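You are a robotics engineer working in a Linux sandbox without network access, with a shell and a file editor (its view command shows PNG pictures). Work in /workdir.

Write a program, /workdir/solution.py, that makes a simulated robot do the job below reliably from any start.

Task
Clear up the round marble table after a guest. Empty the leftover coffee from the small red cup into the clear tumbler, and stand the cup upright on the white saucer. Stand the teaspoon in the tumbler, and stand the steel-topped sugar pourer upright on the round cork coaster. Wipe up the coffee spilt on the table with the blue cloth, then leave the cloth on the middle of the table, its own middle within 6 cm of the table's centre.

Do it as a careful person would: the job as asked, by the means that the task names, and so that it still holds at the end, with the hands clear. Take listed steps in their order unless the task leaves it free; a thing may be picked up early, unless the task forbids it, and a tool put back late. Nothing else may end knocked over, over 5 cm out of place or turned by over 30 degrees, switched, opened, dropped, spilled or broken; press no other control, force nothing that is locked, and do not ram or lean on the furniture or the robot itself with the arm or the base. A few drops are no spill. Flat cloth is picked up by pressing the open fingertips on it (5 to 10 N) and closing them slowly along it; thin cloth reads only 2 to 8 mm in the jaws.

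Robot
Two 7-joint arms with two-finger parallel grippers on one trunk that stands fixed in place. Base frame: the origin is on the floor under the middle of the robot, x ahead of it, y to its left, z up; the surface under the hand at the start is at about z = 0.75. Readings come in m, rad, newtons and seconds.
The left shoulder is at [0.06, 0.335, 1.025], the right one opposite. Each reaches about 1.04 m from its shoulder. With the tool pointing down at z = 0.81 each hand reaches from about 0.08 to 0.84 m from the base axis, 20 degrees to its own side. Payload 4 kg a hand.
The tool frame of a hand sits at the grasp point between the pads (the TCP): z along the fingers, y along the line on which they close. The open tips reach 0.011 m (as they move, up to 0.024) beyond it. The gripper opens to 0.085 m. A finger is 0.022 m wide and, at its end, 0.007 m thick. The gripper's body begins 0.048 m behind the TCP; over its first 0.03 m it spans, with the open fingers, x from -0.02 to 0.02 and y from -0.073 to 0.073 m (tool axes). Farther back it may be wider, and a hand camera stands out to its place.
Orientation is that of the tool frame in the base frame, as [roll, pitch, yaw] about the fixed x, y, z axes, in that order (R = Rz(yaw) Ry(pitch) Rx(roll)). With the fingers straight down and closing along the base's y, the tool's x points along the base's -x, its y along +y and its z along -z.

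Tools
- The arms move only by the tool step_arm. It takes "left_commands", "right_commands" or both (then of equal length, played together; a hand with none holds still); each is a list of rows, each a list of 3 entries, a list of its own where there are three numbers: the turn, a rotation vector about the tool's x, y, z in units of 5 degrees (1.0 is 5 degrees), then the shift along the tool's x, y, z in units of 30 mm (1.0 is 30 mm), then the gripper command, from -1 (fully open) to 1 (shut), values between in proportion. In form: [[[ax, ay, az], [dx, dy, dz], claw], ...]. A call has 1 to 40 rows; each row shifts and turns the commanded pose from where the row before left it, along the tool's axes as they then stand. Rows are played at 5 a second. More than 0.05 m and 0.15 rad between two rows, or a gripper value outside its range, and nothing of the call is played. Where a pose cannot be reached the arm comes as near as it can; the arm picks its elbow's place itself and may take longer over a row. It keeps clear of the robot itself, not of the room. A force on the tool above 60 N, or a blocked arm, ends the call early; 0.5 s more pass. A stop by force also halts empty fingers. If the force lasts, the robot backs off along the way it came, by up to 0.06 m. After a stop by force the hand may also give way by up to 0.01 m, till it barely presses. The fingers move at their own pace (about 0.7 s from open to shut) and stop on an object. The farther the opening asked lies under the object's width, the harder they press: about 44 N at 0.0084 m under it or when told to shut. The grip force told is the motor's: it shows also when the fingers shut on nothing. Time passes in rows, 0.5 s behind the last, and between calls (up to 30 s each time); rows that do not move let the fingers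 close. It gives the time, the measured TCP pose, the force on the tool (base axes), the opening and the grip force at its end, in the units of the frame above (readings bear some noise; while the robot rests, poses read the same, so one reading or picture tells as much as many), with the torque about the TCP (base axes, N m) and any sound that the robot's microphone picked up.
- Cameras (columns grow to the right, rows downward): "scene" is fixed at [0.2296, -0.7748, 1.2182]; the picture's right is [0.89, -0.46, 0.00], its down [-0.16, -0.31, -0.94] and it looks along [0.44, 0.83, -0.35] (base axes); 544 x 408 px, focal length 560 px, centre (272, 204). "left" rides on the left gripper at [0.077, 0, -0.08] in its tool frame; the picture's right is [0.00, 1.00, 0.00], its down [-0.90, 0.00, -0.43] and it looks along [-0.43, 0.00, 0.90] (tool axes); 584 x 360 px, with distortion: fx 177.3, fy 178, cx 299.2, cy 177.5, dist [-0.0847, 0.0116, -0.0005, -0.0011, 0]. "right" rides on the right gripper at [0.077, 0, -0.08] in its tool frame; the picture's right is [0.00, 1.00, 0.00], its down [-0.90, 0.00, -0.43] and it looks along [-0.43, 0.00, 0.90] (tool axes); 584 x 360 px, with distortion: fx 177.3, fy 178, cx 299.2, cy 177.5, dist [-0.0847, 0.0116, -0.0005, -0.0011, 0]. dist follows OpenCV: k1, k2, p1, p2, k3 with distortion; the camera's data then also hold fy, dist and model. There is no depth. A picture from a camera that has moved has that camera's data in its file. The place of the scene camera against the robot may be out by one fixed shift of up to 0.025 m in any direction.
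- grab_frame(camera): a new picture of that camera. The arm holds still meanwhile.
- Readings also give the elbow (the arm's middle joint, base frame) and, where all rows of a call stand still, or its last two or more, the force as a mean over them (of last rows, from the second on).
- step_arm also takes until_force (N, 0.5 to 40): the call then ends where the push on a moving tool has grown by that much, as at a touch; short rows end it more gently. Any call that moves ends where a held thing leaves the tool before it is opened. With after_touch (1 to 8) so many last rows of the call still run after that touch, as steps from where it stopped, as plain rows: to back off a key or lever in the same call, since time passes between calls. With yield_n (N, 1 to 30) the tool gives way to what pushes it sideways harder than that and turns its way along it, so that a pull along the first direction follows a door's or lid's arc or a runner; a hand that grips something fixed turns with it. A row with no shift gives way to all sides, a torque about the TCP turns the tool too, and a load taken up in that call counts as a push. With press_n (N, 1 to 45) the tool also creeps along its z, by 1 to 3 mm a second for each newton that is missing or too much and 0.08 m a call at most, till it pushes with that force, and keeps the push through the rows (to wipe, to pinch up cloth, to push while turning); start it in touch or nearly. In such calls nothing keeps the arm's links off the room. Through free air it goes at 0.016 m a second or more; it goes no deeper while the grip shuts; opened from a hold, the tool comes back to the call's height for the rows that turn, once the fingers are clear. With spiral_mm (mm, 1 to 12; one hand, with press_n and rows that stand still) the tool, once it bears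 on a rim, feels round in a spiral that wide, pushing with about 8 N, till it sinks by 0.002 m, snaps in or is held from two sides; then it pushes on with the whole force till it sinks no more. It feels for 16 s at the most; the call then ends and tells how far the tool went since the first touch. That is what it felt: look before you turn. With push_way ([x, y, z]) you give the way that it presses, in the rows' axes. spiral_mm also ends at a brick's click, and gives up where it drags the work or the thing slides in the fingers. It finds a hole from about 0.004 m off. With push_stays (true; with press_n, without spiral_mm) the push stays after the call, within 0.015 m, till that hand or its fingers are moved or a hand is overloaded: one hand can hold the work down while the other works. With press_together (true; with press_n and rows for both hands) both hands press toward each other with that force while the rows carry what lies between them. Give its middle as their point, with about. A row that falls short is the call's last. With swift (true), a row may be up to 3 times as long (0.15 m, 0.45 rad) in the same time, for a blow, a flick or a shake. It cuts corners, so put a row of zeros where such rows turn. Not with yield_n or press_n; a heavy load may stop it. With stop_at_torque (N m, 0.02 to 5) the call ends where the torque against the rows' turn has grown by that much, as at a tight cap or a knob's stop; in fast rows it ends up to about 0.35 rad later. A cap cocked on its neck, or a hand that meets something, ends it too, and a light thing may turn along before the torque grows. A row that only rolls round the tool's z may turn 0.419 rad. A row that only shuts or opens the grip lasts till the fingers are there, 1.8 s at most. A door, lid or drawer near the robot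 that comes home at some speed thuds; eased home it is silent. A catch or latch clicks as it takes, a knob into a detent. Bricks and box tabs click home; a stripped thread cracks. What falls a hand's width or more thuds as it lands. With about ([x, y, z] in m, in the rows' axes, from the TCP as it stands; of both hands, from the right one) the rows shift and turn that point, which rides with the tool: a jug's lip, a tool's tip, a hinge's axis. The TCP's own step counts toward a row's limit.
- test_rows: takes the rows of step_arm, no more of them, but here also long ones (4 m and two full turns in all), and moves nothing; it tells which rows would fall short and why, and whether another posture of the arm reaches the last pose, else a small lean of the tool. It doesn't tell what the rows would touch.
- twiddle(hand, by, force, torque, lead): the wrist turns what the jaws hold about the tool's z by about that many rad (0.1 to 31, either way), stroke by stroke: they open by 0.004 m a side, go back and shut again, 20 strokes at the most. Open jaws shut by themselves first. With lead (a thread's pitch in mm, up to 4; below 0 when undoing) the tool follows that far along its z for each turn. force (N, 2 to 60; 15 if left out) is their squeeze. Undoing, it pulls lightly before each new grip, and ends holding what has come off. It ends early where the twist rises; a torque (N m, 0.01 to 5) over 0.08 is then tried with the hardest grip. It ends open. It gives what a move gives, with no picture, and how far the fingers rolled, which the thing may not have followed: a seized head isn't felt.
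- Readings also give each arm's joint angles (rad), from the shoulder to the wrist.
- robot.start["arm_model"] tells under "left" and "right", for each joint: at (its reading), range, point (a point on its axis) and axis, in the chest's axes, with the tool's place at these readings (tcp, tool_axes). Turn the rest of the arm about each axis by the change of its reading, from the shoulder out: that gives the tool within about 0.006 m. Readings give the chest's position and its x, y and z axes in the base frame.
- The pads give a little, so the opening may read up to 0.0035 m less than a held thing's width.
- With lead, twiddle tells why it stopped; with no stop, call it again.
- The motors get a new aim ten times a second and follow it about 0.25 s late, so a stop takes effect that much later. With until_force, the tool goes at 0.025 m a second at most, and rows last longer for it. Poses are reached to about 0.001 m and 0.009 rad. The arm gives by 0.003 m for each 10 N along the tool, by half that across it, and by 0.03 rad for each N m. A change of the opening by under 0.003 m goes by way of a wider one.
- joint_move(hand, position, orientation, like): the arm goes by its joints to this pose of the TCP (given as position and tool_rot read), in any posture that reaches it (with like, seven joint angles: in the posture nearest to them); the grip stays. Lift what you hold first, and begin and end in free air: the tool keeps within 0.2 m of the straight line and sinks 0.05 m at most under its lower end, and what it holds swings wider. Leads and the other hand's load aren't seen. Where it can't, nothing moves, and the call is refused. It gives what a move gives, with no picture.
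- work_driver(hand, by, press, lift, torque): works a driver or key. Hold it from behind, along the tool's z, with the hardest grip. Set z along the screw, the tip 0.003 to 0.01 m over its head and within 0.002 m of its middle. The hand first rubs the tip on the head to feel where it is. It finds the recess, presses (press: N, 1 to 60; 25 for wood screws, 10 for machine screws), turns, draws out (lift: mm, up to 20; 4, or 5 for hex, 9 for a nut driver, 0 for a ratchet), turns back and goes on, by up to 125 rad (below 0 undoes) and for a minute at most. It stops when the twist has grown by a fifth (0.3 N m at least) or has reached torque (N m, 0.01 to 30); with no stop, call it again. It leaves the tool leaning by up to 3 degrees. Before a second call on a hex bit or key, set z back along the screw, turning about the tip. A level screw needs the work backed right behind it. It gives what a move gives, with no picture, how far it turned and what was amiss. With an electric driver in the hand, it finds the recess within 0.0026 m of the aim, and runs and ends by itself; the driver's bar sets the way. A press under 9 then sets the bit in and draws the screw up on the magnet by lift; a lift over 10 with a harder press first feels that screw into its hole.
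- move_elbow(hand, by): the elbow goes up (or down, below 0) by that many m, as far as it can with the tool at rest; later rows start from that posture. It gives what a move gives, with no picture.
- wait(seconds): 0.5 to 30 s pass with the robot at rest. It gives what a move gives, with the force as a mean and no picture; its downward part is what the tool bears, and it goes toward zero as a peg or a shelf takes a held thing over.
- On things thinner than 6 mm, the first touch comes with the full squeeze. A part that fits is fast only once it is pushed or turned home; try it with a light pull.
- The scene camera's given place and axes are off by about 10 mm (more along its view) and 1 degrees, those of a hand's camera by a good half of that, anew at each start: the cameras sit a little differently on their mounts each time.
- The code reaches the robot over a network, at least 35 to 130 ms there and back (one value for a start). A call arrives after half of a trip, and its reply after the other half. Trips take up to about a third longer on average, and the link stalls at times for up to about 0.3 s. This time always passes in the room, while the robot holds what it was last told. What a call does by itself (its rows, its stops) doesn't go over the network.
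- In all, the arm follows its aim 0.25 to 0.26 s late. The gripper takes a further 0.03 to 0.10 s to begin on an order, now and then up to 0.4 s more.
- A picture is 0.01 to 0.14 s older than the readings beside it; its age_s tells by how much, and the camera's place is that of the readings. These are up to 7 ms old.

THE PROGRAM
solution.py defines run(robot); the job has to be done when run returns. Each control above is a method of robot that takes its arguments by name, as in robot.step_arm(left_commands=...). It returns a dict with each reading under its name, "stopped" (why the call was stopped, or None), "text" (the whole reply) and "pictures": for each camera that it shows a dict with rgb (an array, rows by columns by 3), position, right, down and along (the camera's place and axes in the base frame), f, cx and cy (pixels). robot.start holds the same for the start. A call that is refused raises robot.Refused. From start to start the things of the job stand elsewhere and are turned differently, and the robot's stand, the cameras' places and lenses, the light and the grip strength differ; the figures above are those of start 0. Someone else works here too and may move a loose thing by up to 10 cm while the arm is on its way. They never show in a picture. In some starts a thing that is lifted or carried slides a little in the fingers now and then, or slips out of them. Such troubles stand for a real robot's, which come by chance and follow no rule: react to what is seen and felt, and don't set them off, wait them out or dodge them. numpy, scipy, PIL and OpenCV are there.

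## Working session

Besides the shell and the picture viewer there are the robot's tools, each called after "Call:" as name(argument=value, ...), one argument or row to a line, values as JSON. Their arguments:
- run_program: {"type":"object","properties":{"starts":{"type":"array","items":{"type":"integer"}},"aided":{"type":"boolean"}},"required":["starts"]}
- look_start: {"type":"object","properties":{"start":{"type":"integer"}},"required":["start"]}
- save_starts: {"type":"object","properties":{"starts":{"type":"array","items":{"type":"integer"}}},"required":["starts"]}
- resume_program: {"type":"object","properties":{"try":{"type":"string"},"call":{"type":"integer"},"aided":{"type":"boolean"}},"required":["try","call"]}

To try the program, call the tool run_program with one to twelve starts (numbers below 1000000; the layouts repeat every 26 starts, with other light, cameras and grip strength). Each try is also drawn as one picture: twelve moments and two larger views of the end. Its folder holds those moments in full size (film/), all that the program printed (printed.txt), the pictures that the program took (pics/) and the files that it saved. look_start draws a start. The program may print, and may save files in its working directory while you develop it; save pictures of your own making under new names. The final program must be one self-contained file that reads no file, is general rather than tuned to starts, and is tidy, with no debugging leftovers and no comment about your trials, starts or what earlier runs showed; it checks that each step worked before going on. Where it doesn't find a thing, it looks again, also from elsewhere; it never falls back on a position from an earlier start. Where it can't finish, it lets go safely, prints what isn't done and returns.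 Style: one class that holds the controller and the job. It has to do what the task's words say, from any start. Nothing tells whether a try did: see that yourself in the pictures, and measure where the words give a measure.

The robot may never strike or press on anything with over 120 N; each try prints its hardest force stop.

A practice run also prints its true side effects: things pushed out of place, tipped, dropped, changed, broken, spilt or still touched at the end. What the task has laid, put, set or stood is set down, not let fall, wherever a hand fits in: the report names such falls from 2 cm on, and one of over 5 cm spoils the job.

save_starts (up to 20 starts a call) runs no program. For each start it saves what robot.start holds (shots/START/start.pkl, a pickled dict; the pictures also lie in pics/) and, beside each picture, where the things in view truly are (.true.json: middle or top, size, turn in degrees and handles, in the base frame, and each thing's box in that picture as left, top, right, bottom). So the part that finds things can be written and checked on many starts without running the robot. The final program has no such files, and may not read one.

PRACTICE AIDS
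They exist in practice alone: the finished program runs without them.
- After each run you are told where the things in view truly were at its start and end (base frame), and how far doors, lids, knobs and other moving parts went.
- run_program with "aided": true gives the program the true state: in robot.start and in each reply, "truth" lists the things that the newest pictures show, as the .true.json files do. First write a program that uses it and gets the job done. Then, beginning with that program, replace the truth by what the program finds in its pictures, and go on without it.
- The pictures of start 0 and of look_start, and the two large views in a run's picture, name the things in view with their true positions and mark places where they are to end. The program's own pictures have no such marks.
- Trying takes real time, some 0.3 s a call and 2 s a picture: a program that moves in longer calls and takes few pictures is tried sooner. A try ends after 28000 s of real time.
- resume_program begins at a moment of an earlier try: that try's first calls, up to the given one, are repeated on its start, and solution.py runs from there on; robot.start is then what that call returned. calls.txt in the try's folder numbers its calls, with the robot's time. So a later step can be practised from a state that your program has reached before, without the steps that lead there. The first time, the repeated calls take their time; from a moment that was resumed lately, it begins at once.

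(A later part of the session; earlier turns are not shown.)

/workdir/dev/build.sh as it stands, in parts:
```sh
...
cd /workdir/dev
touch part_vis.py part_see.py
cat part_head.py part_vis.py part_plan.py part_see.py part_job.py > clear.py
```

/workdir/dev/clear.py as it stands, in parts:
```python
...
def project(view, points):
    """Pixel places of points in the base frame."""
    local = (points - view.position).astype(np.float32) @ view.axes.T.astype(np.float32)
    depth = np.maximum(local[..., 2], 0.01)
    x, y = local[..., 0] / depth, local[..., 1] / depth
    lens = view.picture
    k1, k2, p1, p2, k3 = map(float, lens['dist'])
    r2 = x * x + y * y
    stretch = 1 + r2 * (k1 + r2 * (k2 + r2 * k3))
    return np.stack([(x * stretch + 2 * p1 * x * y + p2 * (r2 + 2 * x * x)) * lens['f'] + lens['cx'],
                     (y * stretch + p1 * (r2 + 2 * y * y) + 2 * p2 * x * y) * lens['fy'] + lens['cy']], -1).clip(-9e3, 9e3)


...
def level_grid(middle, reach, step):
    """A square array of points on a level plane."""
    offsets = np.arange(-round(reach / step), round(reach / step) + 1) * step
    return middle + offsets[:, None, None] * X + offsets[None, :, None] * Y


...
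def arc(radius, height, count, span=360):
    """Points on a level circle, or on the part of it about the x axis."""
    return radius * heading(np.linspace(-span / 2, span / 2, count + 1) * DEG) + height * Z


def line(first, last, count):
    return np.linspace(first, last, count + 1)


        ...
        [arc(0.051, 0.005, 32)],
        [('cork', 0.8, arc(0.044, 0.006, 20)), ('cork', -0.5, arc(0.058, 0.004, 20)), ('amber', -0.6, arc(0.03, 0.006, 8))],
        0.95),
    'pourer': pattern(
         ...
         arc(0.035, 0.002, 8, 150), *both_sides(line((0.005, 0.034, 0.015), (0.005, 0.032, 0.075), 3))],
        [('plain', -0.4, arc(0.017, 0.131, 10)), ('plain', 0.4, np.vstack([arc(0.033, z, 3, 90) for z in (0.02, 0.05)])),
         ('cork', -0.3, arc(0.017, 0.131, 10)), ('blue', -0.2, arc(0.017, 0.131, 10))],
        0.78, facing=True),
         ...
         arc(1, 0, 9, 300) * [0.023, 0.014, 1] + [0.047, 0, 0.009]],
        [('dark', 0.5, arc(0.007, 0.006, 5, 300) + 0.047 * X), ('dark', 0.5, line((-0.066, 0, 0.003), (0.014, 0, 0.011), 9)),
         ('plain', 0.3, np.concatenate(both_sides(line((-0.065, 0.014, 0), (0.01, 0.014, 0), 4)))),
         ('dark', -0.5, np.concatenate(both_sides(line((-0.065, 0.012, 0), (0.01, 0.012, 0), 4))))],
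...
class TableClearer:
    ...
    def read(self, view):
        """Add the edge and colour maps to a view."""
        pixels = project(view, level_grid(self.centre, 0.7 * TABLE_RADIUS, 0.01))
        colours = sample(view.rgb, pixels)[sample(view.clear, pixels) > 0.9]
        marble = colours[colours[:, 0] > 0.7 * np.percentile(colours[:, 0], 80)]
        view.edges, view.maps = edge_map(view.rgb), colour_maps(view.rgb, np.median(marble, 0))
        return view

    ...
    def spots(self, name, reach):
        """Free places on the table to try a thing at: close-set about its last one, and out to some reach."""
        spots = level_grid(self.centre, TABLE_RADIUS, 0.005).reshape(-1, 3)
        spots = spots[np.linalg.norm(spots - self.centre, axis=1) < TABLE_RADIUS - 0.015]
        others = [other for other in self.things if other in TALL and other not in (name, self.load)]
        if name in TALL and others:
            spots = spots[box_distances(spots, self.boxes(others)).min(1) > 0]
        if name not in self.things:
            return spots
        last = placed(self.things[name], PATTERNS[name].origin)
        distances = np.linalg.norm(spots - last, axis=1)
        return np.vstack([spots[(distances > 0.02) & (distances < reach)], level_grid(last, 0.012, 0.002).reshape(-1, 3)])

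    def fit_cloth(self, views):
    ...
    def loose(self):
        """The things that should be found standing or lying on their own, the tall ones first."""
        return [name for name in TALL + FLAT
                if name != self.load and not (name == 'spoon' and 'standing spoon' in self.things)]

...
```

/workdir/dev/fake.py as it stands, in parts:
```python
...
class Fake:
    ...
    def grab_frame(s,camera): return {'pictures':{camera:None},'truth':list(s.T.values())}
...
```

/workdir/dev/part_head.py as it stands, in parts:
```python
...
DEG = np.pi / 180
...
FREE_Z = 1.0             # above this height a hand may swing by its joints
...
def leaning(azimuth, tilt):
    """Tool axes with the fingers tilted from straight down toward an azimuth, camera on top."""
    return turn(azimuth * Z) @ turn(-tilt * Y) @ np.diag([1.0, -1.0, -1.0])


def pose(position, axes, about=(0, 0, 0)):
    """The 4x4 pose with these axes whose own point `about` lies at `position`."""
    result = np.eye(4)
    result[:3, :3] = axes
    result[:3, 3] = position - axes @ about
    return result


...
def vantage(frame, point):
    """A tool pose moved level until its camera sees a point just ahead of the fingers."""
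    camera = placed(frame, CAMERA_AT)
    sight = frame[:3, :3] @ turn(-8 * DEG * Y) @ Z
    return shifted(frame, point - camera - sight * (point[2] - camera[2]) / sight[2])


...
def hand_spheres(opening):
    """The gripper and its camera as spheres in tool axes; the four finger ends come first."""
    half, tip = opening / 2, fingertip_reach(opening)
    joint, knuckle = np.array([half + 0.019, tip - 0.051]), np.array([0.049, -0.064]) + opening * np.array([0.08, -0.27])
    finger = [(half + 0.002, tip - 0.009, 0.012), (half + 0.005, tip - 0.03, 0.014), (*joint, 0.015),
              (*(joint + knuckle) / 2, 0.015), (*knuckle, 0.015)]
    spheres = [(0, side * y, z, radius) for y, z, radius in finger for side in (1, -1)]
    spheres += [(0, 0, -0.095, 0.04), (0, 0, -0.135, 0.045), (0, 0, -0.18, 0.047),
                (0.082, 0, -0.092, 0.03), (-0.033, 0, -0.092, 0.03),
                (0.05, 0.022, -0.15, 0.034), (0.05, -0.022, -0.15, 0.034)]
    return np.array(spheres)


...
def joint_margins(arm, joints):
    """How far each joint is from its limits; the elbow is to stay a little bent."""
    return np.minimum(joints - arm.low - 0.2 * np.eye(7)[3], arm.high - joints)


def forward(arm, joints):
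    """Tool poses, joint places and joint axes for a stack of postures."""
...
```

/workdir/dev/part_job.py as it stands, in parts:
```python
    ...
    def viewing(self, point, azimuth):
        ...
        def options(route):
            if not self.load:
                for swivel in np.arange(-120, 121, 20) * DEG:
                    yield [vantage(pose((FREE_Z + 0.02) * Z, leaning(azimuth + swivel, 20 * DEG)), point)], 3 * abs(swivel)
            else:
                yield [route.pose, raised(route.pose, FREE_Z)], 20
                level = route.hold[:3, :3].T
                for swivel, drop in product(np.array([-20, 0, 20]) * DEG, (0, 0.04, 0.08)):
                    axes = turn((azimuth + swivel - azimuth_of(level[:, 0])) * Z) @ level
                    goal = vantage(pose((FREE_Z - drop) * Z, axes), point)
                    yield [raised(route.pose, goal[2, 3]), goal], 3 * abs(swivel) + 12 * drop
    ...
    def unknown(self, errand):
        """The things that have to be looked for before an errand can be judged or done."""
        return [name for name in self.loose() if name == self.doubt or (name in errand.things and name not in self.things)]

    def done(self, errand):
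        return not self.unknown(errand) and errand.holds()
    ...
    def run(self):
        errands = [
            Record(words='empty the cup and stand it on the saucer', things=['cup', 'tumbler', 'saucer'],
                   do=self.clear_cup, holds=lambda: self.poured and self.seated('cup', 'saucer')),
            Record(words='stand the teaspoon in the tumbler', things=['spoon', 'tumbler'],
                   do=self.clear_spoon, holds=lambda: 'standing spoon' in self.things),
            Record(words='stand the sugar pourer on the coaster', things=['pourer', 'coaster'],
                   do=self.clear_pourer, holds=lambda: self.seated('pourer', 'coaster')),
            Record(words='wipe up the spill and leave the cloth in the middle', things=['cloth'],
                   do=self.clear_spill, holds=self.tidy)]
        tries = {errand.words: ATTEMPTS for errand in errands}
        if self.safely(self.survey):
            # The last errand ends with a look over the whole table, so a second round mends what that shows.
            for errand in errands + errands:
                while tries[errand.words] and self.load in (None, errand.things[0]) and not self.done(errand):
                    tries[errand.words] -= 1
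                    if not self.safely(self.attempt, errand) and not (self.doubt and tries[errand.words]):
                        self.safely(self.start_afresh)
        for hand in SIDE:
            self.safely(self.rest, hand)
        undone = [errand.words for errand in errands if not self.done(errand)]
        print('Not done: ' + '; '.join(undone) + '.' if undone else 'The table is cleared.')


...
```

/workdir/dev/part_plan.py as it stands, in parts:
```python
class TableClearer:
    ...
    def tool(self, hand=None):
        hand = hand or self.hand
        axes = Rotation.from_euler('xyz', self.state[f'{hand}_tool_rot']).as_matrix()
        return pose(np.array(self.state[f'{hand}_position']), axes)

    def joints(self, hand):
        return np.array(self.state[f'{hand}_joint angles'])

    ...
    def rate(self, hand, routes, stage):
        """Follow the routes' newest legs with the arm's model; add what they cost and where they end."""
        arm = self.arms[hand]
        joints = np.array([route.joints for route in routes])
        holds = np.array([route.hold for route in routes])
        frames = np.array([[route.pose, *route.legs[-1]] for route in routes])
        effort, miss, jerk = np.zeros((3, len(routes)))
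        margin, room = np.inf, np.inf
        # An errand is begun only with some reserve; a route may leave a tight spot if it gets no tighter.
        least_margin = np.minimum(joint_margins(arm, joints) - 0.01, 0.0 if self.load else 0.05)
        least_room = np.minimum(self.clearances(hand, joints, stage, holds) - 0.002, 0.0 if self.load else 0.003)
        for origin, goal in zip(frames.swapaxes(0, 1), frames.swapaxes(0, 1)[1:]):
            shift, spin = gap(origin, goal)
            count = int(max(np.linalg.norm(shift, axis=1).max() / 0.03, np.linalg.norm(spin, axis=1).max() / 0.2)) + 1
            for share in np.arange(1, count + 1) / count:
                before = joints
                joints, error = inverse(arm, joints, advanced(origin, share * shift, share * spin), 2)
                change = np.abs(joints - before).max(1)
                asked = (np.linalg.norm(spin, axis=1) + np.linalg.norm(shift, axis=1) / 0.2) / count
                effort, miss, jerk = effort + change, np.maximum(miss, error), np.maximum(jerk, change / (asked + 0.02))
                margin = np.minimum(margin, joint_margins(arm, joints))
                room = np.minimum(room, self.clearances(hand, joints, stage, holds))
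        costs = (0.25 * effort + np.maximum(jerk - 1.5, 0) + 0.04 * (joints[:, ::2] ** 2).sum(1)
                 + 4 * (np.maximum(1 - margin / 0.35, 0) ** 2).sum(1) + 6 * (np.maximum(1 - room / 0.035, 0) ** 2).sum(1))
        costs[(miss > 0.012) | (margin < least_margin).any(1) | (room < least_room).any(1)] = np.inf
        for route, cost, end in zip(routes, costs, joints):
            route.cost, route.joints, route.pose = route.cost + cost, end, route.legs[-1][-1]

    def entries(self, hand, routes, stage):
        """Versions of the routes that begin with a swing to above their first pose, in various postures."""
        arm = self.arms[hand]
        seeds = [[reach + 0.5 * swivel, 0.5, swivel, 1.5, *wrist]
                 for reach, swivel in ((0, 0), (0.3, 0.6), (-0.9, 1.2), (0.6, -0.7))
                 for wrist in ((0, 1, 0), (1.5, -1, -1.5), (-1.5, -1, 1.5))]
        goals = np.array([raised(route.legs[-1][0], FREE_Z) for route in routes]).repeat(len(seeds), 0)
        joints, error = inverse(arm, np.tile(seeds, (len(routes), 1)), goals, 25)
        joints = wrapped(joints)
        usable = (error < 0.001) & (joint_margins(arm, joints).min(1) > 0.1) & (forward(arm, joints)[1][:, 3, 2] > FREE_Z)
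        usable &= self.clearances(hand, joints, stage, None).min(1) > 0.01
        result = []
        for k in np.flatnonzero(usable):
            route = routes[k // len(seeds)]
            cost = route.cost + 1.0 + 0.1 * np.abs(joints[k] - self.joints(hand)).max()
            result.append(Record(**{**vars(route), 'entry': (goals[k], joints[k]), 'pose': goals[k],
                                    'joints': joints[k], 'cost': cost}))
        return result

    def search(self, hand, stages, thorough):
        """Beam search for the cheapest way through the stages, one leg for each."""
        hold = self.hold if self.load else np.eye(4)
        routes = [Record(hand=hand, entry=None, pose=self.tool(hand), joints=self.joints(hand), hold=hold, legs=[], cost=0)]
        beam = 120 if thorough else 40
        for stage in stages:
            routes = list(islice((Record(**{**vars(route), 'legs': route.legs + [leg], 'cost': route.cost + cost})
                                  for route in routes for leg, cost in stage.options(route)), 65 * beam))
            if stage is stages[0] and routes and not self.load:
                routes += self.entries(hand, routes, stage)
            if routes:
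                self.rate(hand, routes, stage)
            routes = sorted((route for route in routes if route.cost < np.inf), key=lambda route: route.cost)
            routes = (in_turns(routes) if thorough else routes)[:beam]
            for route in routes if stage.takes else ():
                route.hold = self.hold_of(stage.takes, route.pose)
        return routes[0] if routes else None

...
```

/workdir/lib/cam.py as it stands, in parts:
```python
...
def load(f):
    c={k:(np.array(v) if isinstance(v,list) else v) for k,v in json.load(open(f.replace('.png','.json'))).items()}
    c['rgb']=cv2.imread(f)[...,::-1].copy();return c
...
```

```bash
cd /workdir/dev && python - <<'EOF'
def sub(p,pairs):
    s=open(p).read()
    for a,b in pairs:
        assert s.count(a)==1,(p,a,s.count(a))
        s=s.replace(a,b)
    open(p,'w').write(s)
sub('part_head.py',[
("""    joint, knuckle = np.array([half + 0.019, tip - 0.051]), np.array([0.049, -0.064]) + opening * np.array([0.08, -0.27])
""","""    joint = np.array([half + 0.019, tip - 0.051])
    knuckle = np.array([0.049 + 0.08 * opening, -0.064 - 0.27 * opening])
"""),])
sub('part_vis.py',[
("""    return np.stack([(x * stretch + 2 * p1 * x * y + p2 * (r2 + 2 * x * x)) * lens['f'] + lens['cx'],
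                     (y * stretch + p1 * (r2 + 2 * y * y) + 2 * p2 * x * y) * lens['fy'] + lens['cy']], -1).clip(-9e3, 9e3)
""","""    columns = (x * stretch + 2 * p1 * x * y + p2 * (r2 + 2 * x * x)) * lens['f'] + lens['cx']
    rows = (y * stretch + p1 * (r2 + 2 * y * y) + 2 * p2 * x * y) * lens['fy'] + lens['cy']
    return np.stack([columns, rows], -1).clip(-9e3, 9e3)
"""),
("""('cork', -0.5, arc(0.058, 0.004, 20)), ('amber', -0.6""","""('cork', -0.5, arc(0.058, 0.004, 20)),
         ('amber', -0.6"""),
("""        [('plain', -0.4, arc(0.017, 0.131, 10)), ('plain', 0.4, np.vstack(""","""        [('plain', -0.4, arc(0.017, 0.131, 10)),
         ('plain', 0.4, np.vstack("""),
("""+ 0.047 * X), ('dark', 0.5, line(""","""+ 0.047 * X),
         ('dark', 0.5, line("""),
])
sub('part_plan.py',[
("""                 + 4 * (np.maximum(1 - margin / 0.35, 0) ** 2).sum(1) + 6 * (""","""                 + 4 * (np.maximum(1 - margin / 0.35, 0) ** 2).sum(1)
                 + 6 * ("""),
("""        usable = (error < 0.001) & (joint_margins(arm, joints).min(1) > 0.1) & (forward(arm, joints)[1][:, 3, 2] > FREE_Z)
""","""        elbows = forward(arm, joints)[1][:, 3]
        usable = (error < 0.001) & (joint_margins(arm, joints).min(1) > 0.1) & (elbows[:, 2] > FREE_Z)
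"""),
("""        hold = self.hold if self.load else np.eye(4)
        routes = [Record(hand=hand, entry=None, pose=self.tool(hand), joints=self.joints(hand), hold=hold, legs=[], cost=0)]
""","""        routes = [Record(hand=hand, entry=None, pose=self.tool(hand), joints=self.joints(hand),
                         hold=self.hold if self.load else np.eye(4), legs=[], cost=0)]
"""),
])
sub('part_see.py',[
("""        return np.vstack([spots[(distances > 0.02) & (distances < reach)], level_grid(last, 0.012, 0.002).reshape(-1, 3)])
""","""        close = level_grid(last, 0.012, 0.002).reshape(-1, 3)
        return np.vstack([spots[(distances > 0.02) & (distances < reach)], close])
"""),])
sub('part_job.py',[
("""                    yield [vantage(pose((FREE_Z + 0.02) * Z, leaning(azimuth + swivel, 20 * DEG)), point)], 3 * abs(swivel)
""","""                    high = pose((FREE_Z + 0.02) * Z, leaning(azimuth + swivel, 20 * DEG))
                    yield [vantage(high, point)], 3 * abs(swivel)
"""),
("""        return [name for name in self.loose() if name == self.doubt or (name in errand.things and name not in self.things)]
""","""        return [name for name in self.loose()
                if name == self.doubt or (name in errand.things and name not in self.things)]
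"""),])
EOF
cd /workdir; bash dev/build.sh; awk 'length>120' dev/clear.py | wc -l; cp dev/clear.py solution.py; mkdir -p keep; cp solution.py keep/v1.py
cd dev; export OMP_NUM_THREADS=1; (timeout 560 python fake.py 0 0 1 2 3 4 5 6 > /tmp/o1.txt 2>&1 &) ; timeout 560 python fake.py 0 7 8 9 10 11 12 > /tmp/o2.txt 2>&1; sleep 40; cat /tmp/o1.txt /tmp/o2.txt | grep -E "==|cleared|Not done|FAILED|Trouble|cloth off|Error|grasping_round', 'tipping" | sed "s/plan \[.*leaving'\]//" | cut -c1-120 | tr '\n' ' ' | sed 's/The table/\nThe table/g; s/  */ /g'
```

```text
0

The table is cleared. == start 0 time 176.2 right cost 8.03 direct cpu 4.3 [(-30, 40), (79, 72), (-55, 40), (-55, 40), (-55, 40)] cloth off 0.0 
The table is cleared. == start 1 time 187.2 right cost 8.70 entry cpu 5.3 [(46, 40), (-59, 68), (121, 40), (61, 40), (61, 40)] cloth off 0.018 
The table is cleared. == start 2 time 181.4 right cost 8.12 direct cpu 4.9 [(37, 40), (-22, 72), (112, 40), (92, 40), (92, 40)] cloth off 0.046 
The table is cleared. == start 3 time 180.6 right cost 8.43 entry cpu 5.8 [(50, 40), (-59, 72), (75, 40), (55, 40), (55, 40)] cloth off 0.0 
The table is cleared. == start 4 time 173.0 right cost 8.27 direct cpu 6.7 [(-29, 29), (126, 79), (-54, 29), (-54, 29), (-54, 29)] cloth off 0.018 
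The table is cleared. == start 5 time 181.2 right cost 8.47 entry cpu 3.8 [(106, 40), (-28, 72), (106, 40), (46, 40), (46, 40)] cloth off 0.0 
The table is cleared. == start 6 time 175.0 right cost 8.50 direct cpu 7.4 [(-46, 29), (93, 82), (-46, 29), (-46, 29), (-46, 29)] cloth off 0.018 
The table is cleared. == start 7 time 181.0 right cost 7.97 entry cpu 6.2 [(103, 40), (-31, 72), (103, 40), (63, 40), (63, 40)] cloth off 0.03 
The table is cleared. == start 8 time 179.4 right cost 9.65 direct cpu 3.5 [(-28, 29), (86, 82), (-53, 29), (7, 29), (7, 29)] cloth off 0.018 
The table is cleared. == start 9 time 175.4 right cost 11.73 direct cpu 4.2 [(-51, 29), (-65, 82), (74, 29), (34, 29), (34, 29)] cloth off 0.015 
The table is cleared. == start 10 time 177.2 right cost 8.45 entry cpu 5.6 [(76, 40), (-79, 68), (101, 40), (61, 40), (61, 40)] cloth off 0.0 
The table is cleared. == start 11 time 174.4 right cost 7.36 direct cpu 6.3 [(5, 40), (-54, 72), (80, 40), (40, 40), (40, 40)] cloth off 0.009 
The table is cleared. == start 12 time 181.4 right cost 8.03 direct cpu 5.1 [(-60, 40), (120, 68), (-60, 40), (-20, 40), (-20, 40)] cloth off 0.018 
```

Call:
run_program(
  starts=[13,14,15,16],
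  aided=false,
)

```text
start 13: the program ran to its end; ended at 272 s after 115 calls; force stops 0; side effects: none; picture: runs/027_start13/film.png
truly, at the start (base frame, m): espresso cup middle [0.651, -0.225, 0.778], turned 114.0 degrees; tumbler middle [0.548, -0.101, 0.796], turned 134.0 degrees; saucer middle [0.833, -0.164, 0.76], turned 170.0 degrees; teaspoon middle [0.382, -0.081, 0.757], turned 5.0 degrees; sugar pourer middle [0.682, 0.32, 0.817], turned -133.0 degrees; coaster middle [0.863, 0.296, 0.753], turned 71.0 degrees; microfibre cloth middle [0.476, 0.197, 0.757]; round marble table top [0.653, 0.05, 0.75], turned -90.0 degrees
truly, at the end (base frame, m): espresso cup middle [0.826, -0.171, 0.784], turned -151.0 degrees; tumbler middle [0.641, -0.064, 0.796], turned 133.0 degrees; saucer middle [0.833, -0.164, 0.76], turned 170.0 degrees; teaspoon middle [0.649, -0.074, 0.817], turned 134.0 degrees; sugar pourer middle [0.863, 0.294, 0.823], turned -133.0 degrees; coaster middle [0.863, 0.296, 0.753], turned 71.0 degrees; microfibre cloth middle [0.657, 0.068, 0.773]; round marble table top [0.653, 0.05, 0.75], turned -90.0 degrees
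Trouble: the tumbler is not where it was.
The table is cleared.

start 14: the program ran to its end; ended at 391 s after 155 calls; force stops 0; side effects: none; picture: runs/027_start14/film.png
truly, at the start (base frame, m): espresso cup middle [0.557, -0.224, 0.778], turned -140.0 degrees; tumbler middle [0.486, 0.061, 0.796], turned 15.0 degrees; saucer middle [0.829, -0.12, 0.76], turned -177.0 degrees; teaspoon middle [0.644, -0.032, 0.757], turned 85.0 degrees; sugar pourer middle [0.637, 0.45, 0.817], turned 153.0 degrees; coaster middle [0.812, 0.334, 0.753], turned -115.0 degrees; microfibre cloth middle [0.476, 0.247, 0.757]; round marble table top [0.653, 0.1, 0.75], turned -90.0 degrees
truly, at the end (base frame, m): espresso cup middle [0.821, -0.124, 0.784], turned -135.0 degrees; tumbler middle [0.486, 0.061, 0.796], turned 15.0 degrees; saucer middle [0.829, -0.12, 0.76], turned -177.0 degrees; teaspoon middle [0.483, 0.073, 0.817], turned -76.0 degrees; sugar pourer middle [0.811, 0.335, 0.823], turned 133.0 degrees; coaster middle [0.812, 0.334, 0.753], turned -115.0 degrees; microfibre cloth middle [0.644, 0.106, 0.772]; round marble table top [0.653, 0.1, 0.75], turned -90.0 degrees
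Trouble: the cloth is not under the fingers.
The table is cleared.

start 15: the program ran to its end; ended at 343 s after 152 calls; force stops 0; side effects: spilled 6 ml or g; something was spilt; picture: runs/027_start15/film.png
truly, at the start (base frame, m): espresso cup middle [0.594, -0.296, 0.778], turned 103.0 degrees; tumbler middle [0.58, -0.136, 0.796], turned 80.0 degrees; saucer middle [0.79, -0.199, 0.76], turned 179.0 degrees; teaspoon middle [0.387, -0.208, 0.757], turned 56.0 degrees; sugar pourer middle [0.63, 0.37, 0.817], turned -87.0 degrees; coaster middle [0.808, 0.2, 0.753], turned 95.0 degrees; microfibre cloth middle [0.426, 0.147, 0.757]; round marble table top [0.603, 0.0, 0.75], turned -90.0 degrees
truly, at the end (base frame, m): espresso cup middle [0.804, -0.197, 0.784], turned 23.0 degrees; tumbler middle [0.576, -0.109, 0.796], turned 91.0 degrees; saucer middle [0.79, -0.199, 0.76], turned 179.0 degrees; teaspoon middle [0.582, -0.12, 0.817], turned 120.0 degrees; sugar pourer middle [0.808, 0.201, 0.823], turned -107.0 degrees; coaster middle [0.808, 0.2, 0.753], turned 95.0 degrees; microfibre cloth middle [0.608, 0.012, 0.773]; round marble table top [0.603, 0.0, 0.75], turned -90.0 degrees
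Trouble: the cup is not in the fingers.
Trouble: the saucer meets the cup at the wrong height.
Trouble: the spoon is not in the fingers.
The table is cleared.

start 16: the program ran to its end; ended at 257 s after 108 calls; force stops 0; side effects: none; picture: runs/027_start16/film.png
truly, at the start (base frame, m): espresso cup middle [0.698, -0.276, 0.778], turned 86.0 degrees; tumbler middle [0.7, -0.17, 0.796], turned -90.0 degrees; saucer middle [0.869, -0.24, 0.76], turned -27.0 degrees; teaspoon middle [0.586, -0.134, 0.757], turned 135.0 degrees; sugar pourer middle [0.725, 0.312, 0.817], turned -50.0 degrees; coaster middle [0.781, 0.137, 0.753], turned 91.0 degrees; microfibre cloth middle [0.526, 0.147, 0.757]; round marble table top [0.703, 0.0, 0.75], turned -90.0 degrees
truly, at the end (base frame, m): espresso cup middle [0.877, -0.23, 0.784], turned 46.0 degrees; tumbler middle [0.7, -0.17, 0.796], turned -90.0 degrees; saucer middle [0.869, -0.24, 0.76], turned -27.0 degrees; teaspoon middle [0.705, -0.182, 0.817], turned 127.0 degrees; sugar pourer middle [0.78, 0.138, 0.823], turned -70.0 degrees; coaster middle [0.781, 0.137, 0.753], turned 91.0 degrees; microfibre cloth middle [0.719, 0.0, 0.773]; round marble table top [0.703, 0.0, 0.75], turned -90.0 degrees
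The table is cleared.
```

View /workdir/runs/027_start15/film.png

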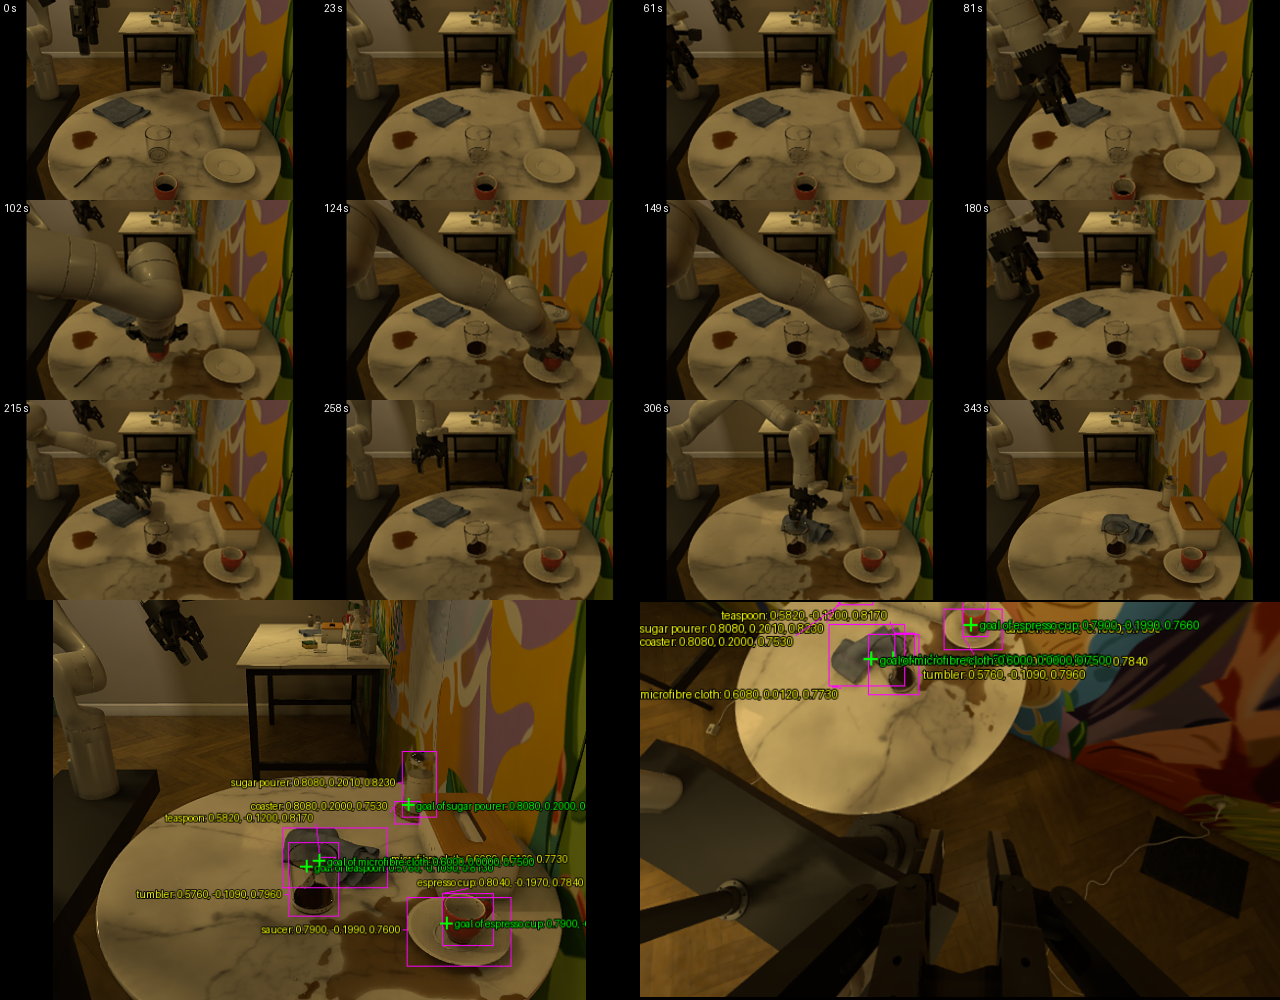

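```bash
cd /workdir/runs/027_start15 && ls . pics | head -70 | tr '\n' ' '; echo; cut -c1-260 calls.txt | sed -n 12,75p
```

```text
.: calls.txt film film.png pics printed.txt solution.py  pics: 000_left.json 000_left.png 000_right.json 000_right.png 000_scene.json 000_scene.png 004_left.json 004_left.png 007_left.json 007_left.png 009_left.json 009_left.png 013_right.json 013_right.png 016_right.json 016_right.png 020_right.json 020_right.png 024_right.json 024_right.png 026_right.json 026_right.png 029_right.json 029_right.png 036_right.json 036_right.png 039_right.json 039_right.png 041_right.json 041_right.png 045_right.json 045_right.png 047_right.json 047_right.png 050_right.json 050_right.png 054_right.json 054_right.png 057_right.json 057_right.png 063_right.json 063_right.png 065_right.json 065_right.png 072_right.json 072_right.png 074_right.json 074_right.png 076_right.json 076_right.png 080_right.json 080_right.png 086_right.json 086_right.png 090_right.json 090_right.png 093_right.json 093_right.png 102_right.json 102_right.png 105_right.json 
12 29.3 s grab_frame
13 36.9 s joint_move
14 37.7 s step_arm
15 37.9 s grab_frame
16 61.1 s step_arm
17 63.6 s step_arm
18 63.7 s grab_frame
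19 64.8 s step_arm
20 64.9 s grab_frame
21 68.4 s step_arm
22 68.5 s grab_frame
23 70.3 s step_arm
24 73.8 s step_arm
25 75.4 s step_arm
26 77.0 s step_arm
27 78.7 s step_arm
28 78.8 s grab_frame
29 81.2 s step_arm
30 81.3 s grab_frame
31 83.8 s step_arm
32 83.8 s grab_frame
33 89.2 s step_arm
34 91.4 s step_arm
35 91.5 s grab_frame
36 92.6 s step_arm
37 92.7 s grab_frame
38 96.2 s step_arm
39 96.3 s grab_frame
40 98.0 s step_arm
41 102.0 s step_arm
42 102.1 s grab_frame
43 104.0 s step_arm
44 106.6 s step_arm
45 106.7 s grab_frame
46 109.4 s step_arm
47 111.4 s wait
48 115.8 s step_arm
49 115.9 s grab_frame
50 119.2 s step_arm
51 119.3 s grab_frame
52 123.6 s step_arm
53 124.6 s step_arm
54 127.2 s step_arm
55 130.5 s step_arm
56 130.5 s grab_frame
57 133.5 s step_arm
58 133.6 s grab_frame
59 137.3 s step_arm
60 137.3 s grab_frame
61 141.0 s step_arm
62 145.0 s step_arm
63 145.1 s grab_frame
64 147.8 s step_arm
65 148.8 s step_arm
66 150.0 s step_arm
67 152.4 s step_arm
68 152.5 s grab_frame
69 155.7 s step_arm
70 158.4 s step_arm
71 158.5 s grab_frame
72 160.2 s step_arm
73 161.9 s step_arm
74 162.0 s grab_frame
75 163.0 s step_arm
```

```bash
cd /workdir/runs/027_start15 && cat printed.txt; ls pics/*.png | tr '\n' ' ' | sed 's/pics\///g'; python - <<'EOF'
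import cv2,numpy as np,json
names=['029','036','039','041']
ims=[cv2.imread(f'pics/{n}_right.png') for n in ['026','029','036','039']]
cv2.imwrite('/workdir/view/a.png',np.vstack([np.hstack(ims[:2]),np.hstack(ims[2:])]))
for n in ['024','026','029','036']:
    print(n,json.load(open(f'pics/{n}_right.json')).get('position'))
EOF
ls film
```

```text
Trouble: the cup is not in the fingers.
Trouble: the saucer meets the cup at the wrong height.
Trouble: the spoon is not in the fingers.
The table is cleared.
000_left.png 000_right.png 000_scene.png 004_left.png 007_left.png 009_left.png 013_right.png 016_right.png 020_right.png 024_right.png 026_right.png 029_right.png 036_right.png 039_right.png 041_right.png 045_right.png 047_right.png 050_right.png 054_right.png 057_right.png 063_right.png 065_right.png 072_right.png 074_right.png 076_right.png 080_right.png 086_right.png 090_right.png 093_right.png 102_right.png 105_right.png 107_right.png 111_right.png 114_right.png 120_right.png 126_right.png 133_left.png 135_left.png 137_left.png 140_left.png 146_left.png 150_left.png 153_left.png 169_left.png 171_left.png 173_left.png 177_right.png 179_right.png 182_right.png 024 [0.5869, -0.2903, 0.9842]
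026 [0.5959, -0.3089, 0.9461]
029 [0.6109, -0.3327, 0.8982]
036 [0.5495, -0.2406, 1.1215]
00_0s.png
01_23s.png
02_61s.png
03_81s.png
04_102s.png
05_124s.png
06_149s.png
07_180s.png
08_215s.png
09_258s.png
10_306s.png
11_343s.png
```

View /workdir/view/a.png

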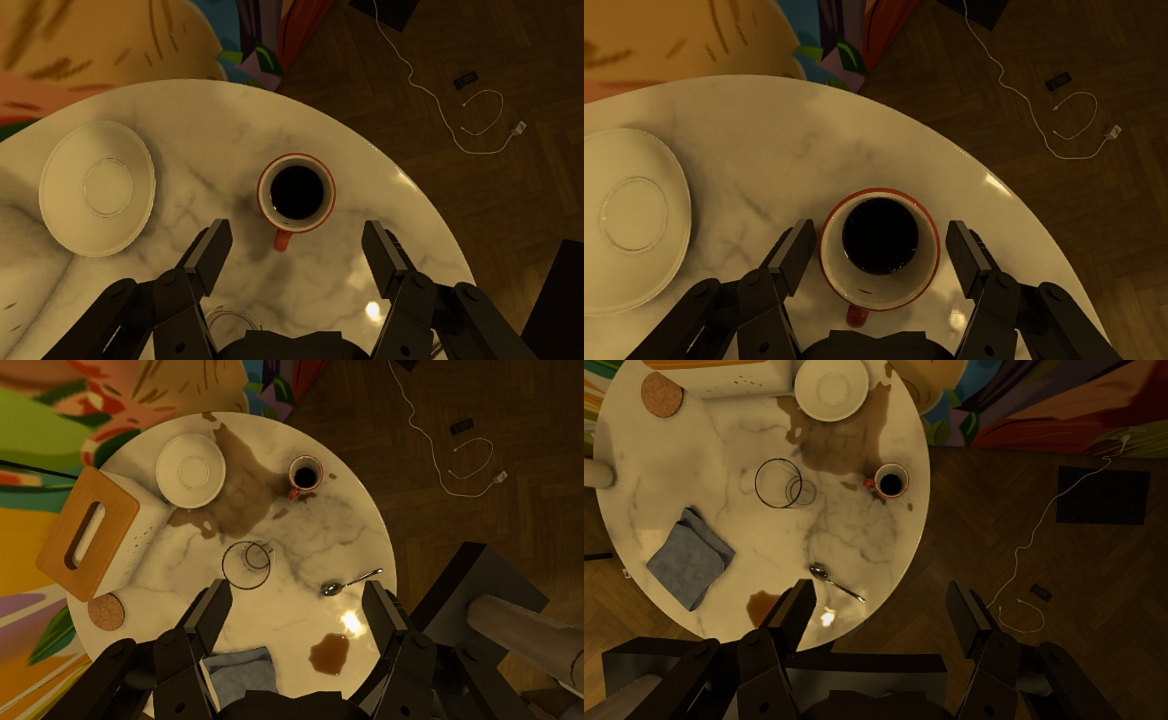

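```bash
cd /workdir && cat > solution.py <<'EOF'
def run(robot):
    print('\n'.join(l for l in robot.start['text'].split('\n') if not l.startswith(('left','chest')))[:1500])
    r=robot.grab_frame(camera='right')
    print([(t['name'],t.get('centre'),t.get('yaw'),t.get('tilt')) for t in r.get('truth') or []])
    robot.grab_frame(camera='scene')
EOF
```

```text
(no output)
```

Call:
resume_program(
  try="027_start15",
  call=23,
  aided=true,
)

```text
start 15: the program ran to its end; ended at 70 s after 2 calls; force stops 0; side effects: espresso cup is still touched; picture: runs/028_start15/film.png
truly, at the start (base frame, m): espresso cup middle [0.594, -0.296, 0.778], turned 103.0 degrees; tumbler middle [0.58, -0.136, 0.796], turned 80.0 degrees; saucer middle [0.79, -0.199, 0.76], turned 179.0 degrees; teaspoon middle [0.387, -0.208, 0.757], turned 56.0 degrees; sugar pourer middle [0.63, 0.37, 0.817], turned -87.0 degrees; coaster middle [0.808, 0.2, 0.753], turned 95.0 degrees; microfibre cloth middle [0.426, 0.147, 0.757]; round marble table top [0.603, 0.0, 0.75], turned -90.0 degrees
truly, at the end (base frame, m): espresso cup middle [0.594, -0.297, 0.778], turned 103.0 degrees; tumbler middle [0.58, -0.136, 0.796], turned 80.0 degrees; saucer middle [0.79, -0.199, 0.76], turned 179.0 degrees; teaspoon middle [0.387, -0.208, 0.757], turned 56.0 degrees; sugar pourer middle [0.63, 0.37, 0.817], turned -87.0 degrees; coaster middle [0.808, 0.2, 0.753], turned 95.0 degrees; microfibre cloth middle [0.426, 0.147, 0.757]; round marble table top [0.603, 0.0, 0.75], turned -90.0 degrees; tissue box middle [0.85, 0.0, 0.791], turned -90.0 degrees; tissue middle [0.846, 0.0, 0.818]; bamboo lid middle [0.85, 0.0, 0.834], turned -90.0 degrees
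time_s: 70.0
right_position: [0.5961, -0.3061, 0.7906]
right_tool_rot: [-3.141, -0.508, -1.045]
right_wrist_force: [-0.2, -0.5, 0.0]
right_mean force: [-0.22, 0.14, 0.18]
right_moment: [0.0, 0.03, -0.01]
right_gripper_width: 0.0612
right_gripper_force: 19.4
right_joint angles: [0.326, 0.803, 0.01, 1.717, 0.827, 0.689, -2.035]
right_elbow: [0.345, -0.2395, 1.3183]
right joints allow a turn about the tool's z of: [2.618, -5.411]
[('espresso cup', [0.594, -0.297, 0.778], 103.0, 0), ('tumbler', [0.58, -0.136, 0.796], 80.0, 0), ('saucer', [0.79, -0.199, 0.76], 179.0, 0), ('teaspoon', [0.387, -0.208, 0.757], 56.0, 0), ('sugar pourer', [0.63, 0.37, 0.817], -87.0, 0), ('coaster', [0.808, 0.2, 0.753], 95.0, 0), ('microfibre cloth', [0.426, 0.147, 0.757], None, None), ('round marble table', None, -90.0, None), ('tissue box', [0.85, 0.0, 0.791], -90.0, 0), ('tissue', [0.846, 0.0, 0.818], None, None), ('bamboo lid', [0.85, 0.0, 0.834], -90.0, 0)]
```

Call:
resume_program(
  try="027_start15",
  call=24,
  aided=true,
)

```text
start 15: the program ran to its end; ended at 76 s after 2 calls; force stops 0; side effects: espresso cup is still touched; picture: runs/029_start15/film.png
truly, at the start (base frame, m): espresso cup middle [0.594, -0.296, 0.778], turned 103.0 degrees; tumbler middle [0.58, -0.136, 0.796], turned 80.0 degrees; saucer middle [0.79, -0.199, 0.76], turned 179.0 degrees; teaspoon middle [0.387, -0.208, 0.757], turned 56.0 degrees; sugar pourer middle [0.63, 0.37, 0.817], turned -87.0 degrees; coaster middle [0.808, 0.2, 0.753], turned 95.0 degrees; microfibre cloth middle [0.426, 0.147, 0.757]; round marble table top [0.603, 0.0, 0.75], turned -90.0 degrees
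truly, at the end (base frame, m): espresso cup middle [0.497, -0.074, 0.898], turned 128.0 degrees; tumbler middle [0.58, -0.136, 0.796], turned 80.0 degrees; saucer middle [0.79, -0.199, 0.76], turned 179.0 degrees; teaspoon middle [0.387, -0.208, 0.757], turned 56.0 degrees; sugar pourer middle [0.63, 0.37, 0.817], turned -87.0 degrees; coaster middle [0.808, 0.2, 0.753], turned 95.0 degrees; microfibre cloth middle [0.426, 0.147, 0.757]; round marble table top [0.603, 0.0, 0.75], turned -90.0 degrees; bamboo lid middle [0.85, 0.0, 0.834], turned -90.0 degrees; tissue middle [0.846, 0.0, 0.818]; tissue box middle [0.85, 0.0, 0.791], turned -90.0 degrees
time_s: 76.2
right_position: [0.5028, -0.0812, 0.9102]
right_tool_rot: [-3.138, -0.503, -0.616]
right_wrist_force: [-0.5, -0.5, -1.3]
right_moment: [-0.02, -0.02, 0.0]
right_gripper_width: 0.061
right_gripper_force: 19.9
right_joint angles: [0.658, 0.569, -0.218, 1.705, 0.775, 0.972, -1.936]
right_elbow: [0.2435, -0.1963, 1.383]
right joints allow a turn about the tool's z of: [2.618, -5.236]
[('espresso cup', [0.497, -0.073, 0.898], 128.0, 0), ('tumbler', [0.58, -0.136, 0.796], 80.0, 0), ('saucer', [0.79, -0.199, 0.76], 179.0, 0), ('teaspoon', [0.387, -0.208, 0.757], 56.0, 0), ('sugar pourer', [0.63, 0.37, 0.817], -87.0, 0), ('coaster', [0.808, 0.2, 0.753], 95.0, 0), ('microfibre cloth', [0.426, 0.147, 0.757], None, None), ('round marble table', None, -90.0, None), ('bamboo lid', [0.85, 0.0, 0.834], -90.0, 0), ('tissue', [0.846, 0.0, 0.818], None, None), ('tissue box', [0.85, 0.0, 0.791], -90.0, 0)]
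```

```bash
cd /workdir && cp keep/v1.py solution.py; grep -l "not in the fingers" runs/*/log.txt runs/*/printed.txt | tr '\n' ' '; echo; for f in $(grep -l "not in the fingers" runs/*/log.txt | head -4); do echo $f; grep -B4 "not in the fingers" $f | grep step_arm | tail -2 | cut -c1-420; done; echo; for r in runs/01[248]_* runs/026*; do echo -n "$(basename $r) "; grep -m1 "set_fingers<grip" $r/log.txt | sed 's/.* w //; s/ q .*//' | tr '\n' ';'; done; echo; cat dev/data.py; cat runs/027_start15/pics/036_right.json
```

```text
runs/012_start5/log.txt runs/018_start33/log.txt runs/010_start5/printed.txt runs/010_start9/printed.txt runs/012_start5/printed.txt runs/018_start33/printed.txt runs/027_start15/printed.txt 
runs/012_start5/log.txt
46 step_arm right 1 play<set_fingers<grip<pick_spoon {} t 130.5 p [0.4926, -0.0766, 0.7764] F [-0.1, 0.1, 0.5] w 0.0078 36.6 q [-0.08  0.9  -0.77  1.8   0.74  0.58  1.91]  
47 step_arm right 8 play<move<pick_spoon {} t 133.0 p [0.4884, -0.0985, 0.8633] F [-1.1, 0.2, -0.3] w 0.0 27.8 q [-0.22  0.77 -0.94  1.78  0.61  0.77  2.02] stopped in row 8 (right hand): the held thing left the tool; the comma 
runs/018_start33/log.txt
49 step_arm right 8 play<move<pick_spoon {} t 127.6 p [0.4236, -0.1402, 0.8649] F [0.2, 0.2, 0.0] w 0.0077 23.5 q [-0.15  0.69 -0.96  1.87  0.69  0.96  2.15]  
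50 step_arm right 21 play<move<approach {} t 131.1 p [0.519, -0.0715, 0.9333] F [-0.3, -0.8, 0.3] w 0.0 19.0 q [ 0.1   0.74 -0.76  1.36  0.5   1.25  1.63] stopped in row 15 (right hand): the held thing left the tool; the comm ['heard: thud']

012_start1 0.0597 26.6;012_start2 0.0606 27.8;012_start5 0.0601 36.7;012_start7 0.0596 19.7;014_start26 0.0604 24.3;014_start29 0.0597 37.4;014_start30 0.0602 31.6;014_start35 0.0597 23.0;018_start27 0.0597 27.9;018_start28 0.0598 22.5;018_start31 0.0599 44.0;018_start33 0.0595 22.9;026_start52 0.0614 36.5;026_start58 0.0607 31.8;026_start60 0.0077 27.7;
"""Dev only: load saved pictures with truth."""
import pickle,glob,sys,numpy as np
sys.path.insert(0,'/workdir/dev')
NAMES={'espresso cup':'cup','tumbler':'tumbler','saucer':'saucer','teaspoon':'spoon','sugar pourer':'pourer','coaster':'coaster','microfibre cloth':'cloth','round marble table':'table'}
SURVEYS=[1,2,3,5,6,7,8,9,10,11,12]
def survey(s):
    sh=pickle.load(open(f'/workdir/runs/009_start{s}/shots.pkl','rb'));T={}
    for c,g,st in sh:
        for t in g['truth']:
            if t['name'] in NAMES: T[NAMES[t['name']]]=t
    return [(c,g['pictures'][c],st) for c,g,st in sh if c!='scene'],T
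def clearer(s):
    import clear
    class R: start=pickle.load(open(f'/workdir/shots/{s%26}/start.pkl','rb'))
    return clear.TableClearer(R)
def views_of(j,V):
    out=[]
    for c,p,st in V:
        j.state=st;out.append(j.view_of(c,p))
    return out
def shots(run): return pickle.load(open(f'/workdir/runs/{run}/shots.pkl','rb'))['shots']
_cal={}
def calibrated(s):
    V,T=survey(s);j=clearer(s);W=views_of(j,V);j.find_table(W[:2]);j.calibrate(W);return j,views_of(j,V),T
def true_of(sh):
    return {NAMES[t['name']]:t for t in sh['truth'] if t['name'] in NAMES}
def crop(v,P,lines,size=300,span=0.09,gain=None):
    import cv2
    from clear import project
    c=project(v,np.array(P));d=np.linalg.norm(np.array(P)-v.position);half=span/d*177*1.05;k=size/2/half
    M=np.array([[k,0,size/2-k*c[0]],[0,k,size/2-k*c[1]]],float)
    im=cv2.warpAffine(v.rgb,M,(size,size),flags=cv2.INTER_CUBIC);im=(im/np.percentile(v.rgb.reshape(-1,3),90,axis=0)*210).clip(0,255).astype(np.uint8)
    for L in lines:
        for p in project(v,L).reshape(-1,2)@M[:,:2].T+M[:,2]: cv2.circle(im,(int(p[0]*8),int(p[1]*8)),8,(0,255,0),-1,cv2.LINE_AA,3)
    return im
def sheet(ims,cols,out='/workdir/view/a.png'):
    import cv2
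    while len(ims)%cols: ims.append(np.zeros_like(ims[0]))
    cv2.imwrite(out,np.vstack([np.hstack(ims[i:i+cols]) for i in range(0,len(ims),cols)])[...,::-1])
def all_surveys():
    import os
    f='/tmp/cal.pkl'
    if not os.path.exists(f):
        out={}
        for s in SURVEYS:
            j,W,T=calibrated(s);out[s]=(j.centre,j.mounts)
        pickle.dump(out,open(f,'wb'))
    cal=pickle.load(open(f,'rb'))
    for s in SURVEYS:
        V,T=survey(s);j=clearer(s);j.centre,j.mounts=cal[s];yield s,j,[j.read(v) for v in views_of(j,V)],T
def replay(run):
    """(index, shot, clearer set to that moment, view, truth so far)"""
    import re
    j=clearer(int(re.search(r'start(\d+)',run)[1])%13);T={}
    for i,x in enumerate(shots(run)):
        if x['truth']: T.update(true_of(x))
        if x['camera']=='scene': continue
        j.centre=x['centre'];j.state=x['state'];j.load=x['load'];j.hold=x['hold'];j.hand=x['hand'];j.things=dict(x['things'])
        if 'mounts' in x: j.mounts=x['mounts']
        elif int(run[9:]) in SURVEYS: j.mounts=pickle.load(open('/tmp/cal.pkl','rb'))[int(run[9:])][1]
        yield i,x,j,(lambda:j.read(j.view_of(x['camera'],x['pic']))),T
{"position": [0.5495, -0.2406, 1.1215], "right": [-0.8181, -0.5751, 0.001], "down": [-0.5727, 0.8149, 0.09], "along": [-0.0525, 0.073, -0.9959], "f": 177.3, "cx": 299.2, "cy": 177.5, "fy": 178.0, "dist": [-0.0847, 0.0116, -0.0005, -0.0011, 0], "model": "radial", "age_s": 0.027}
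```

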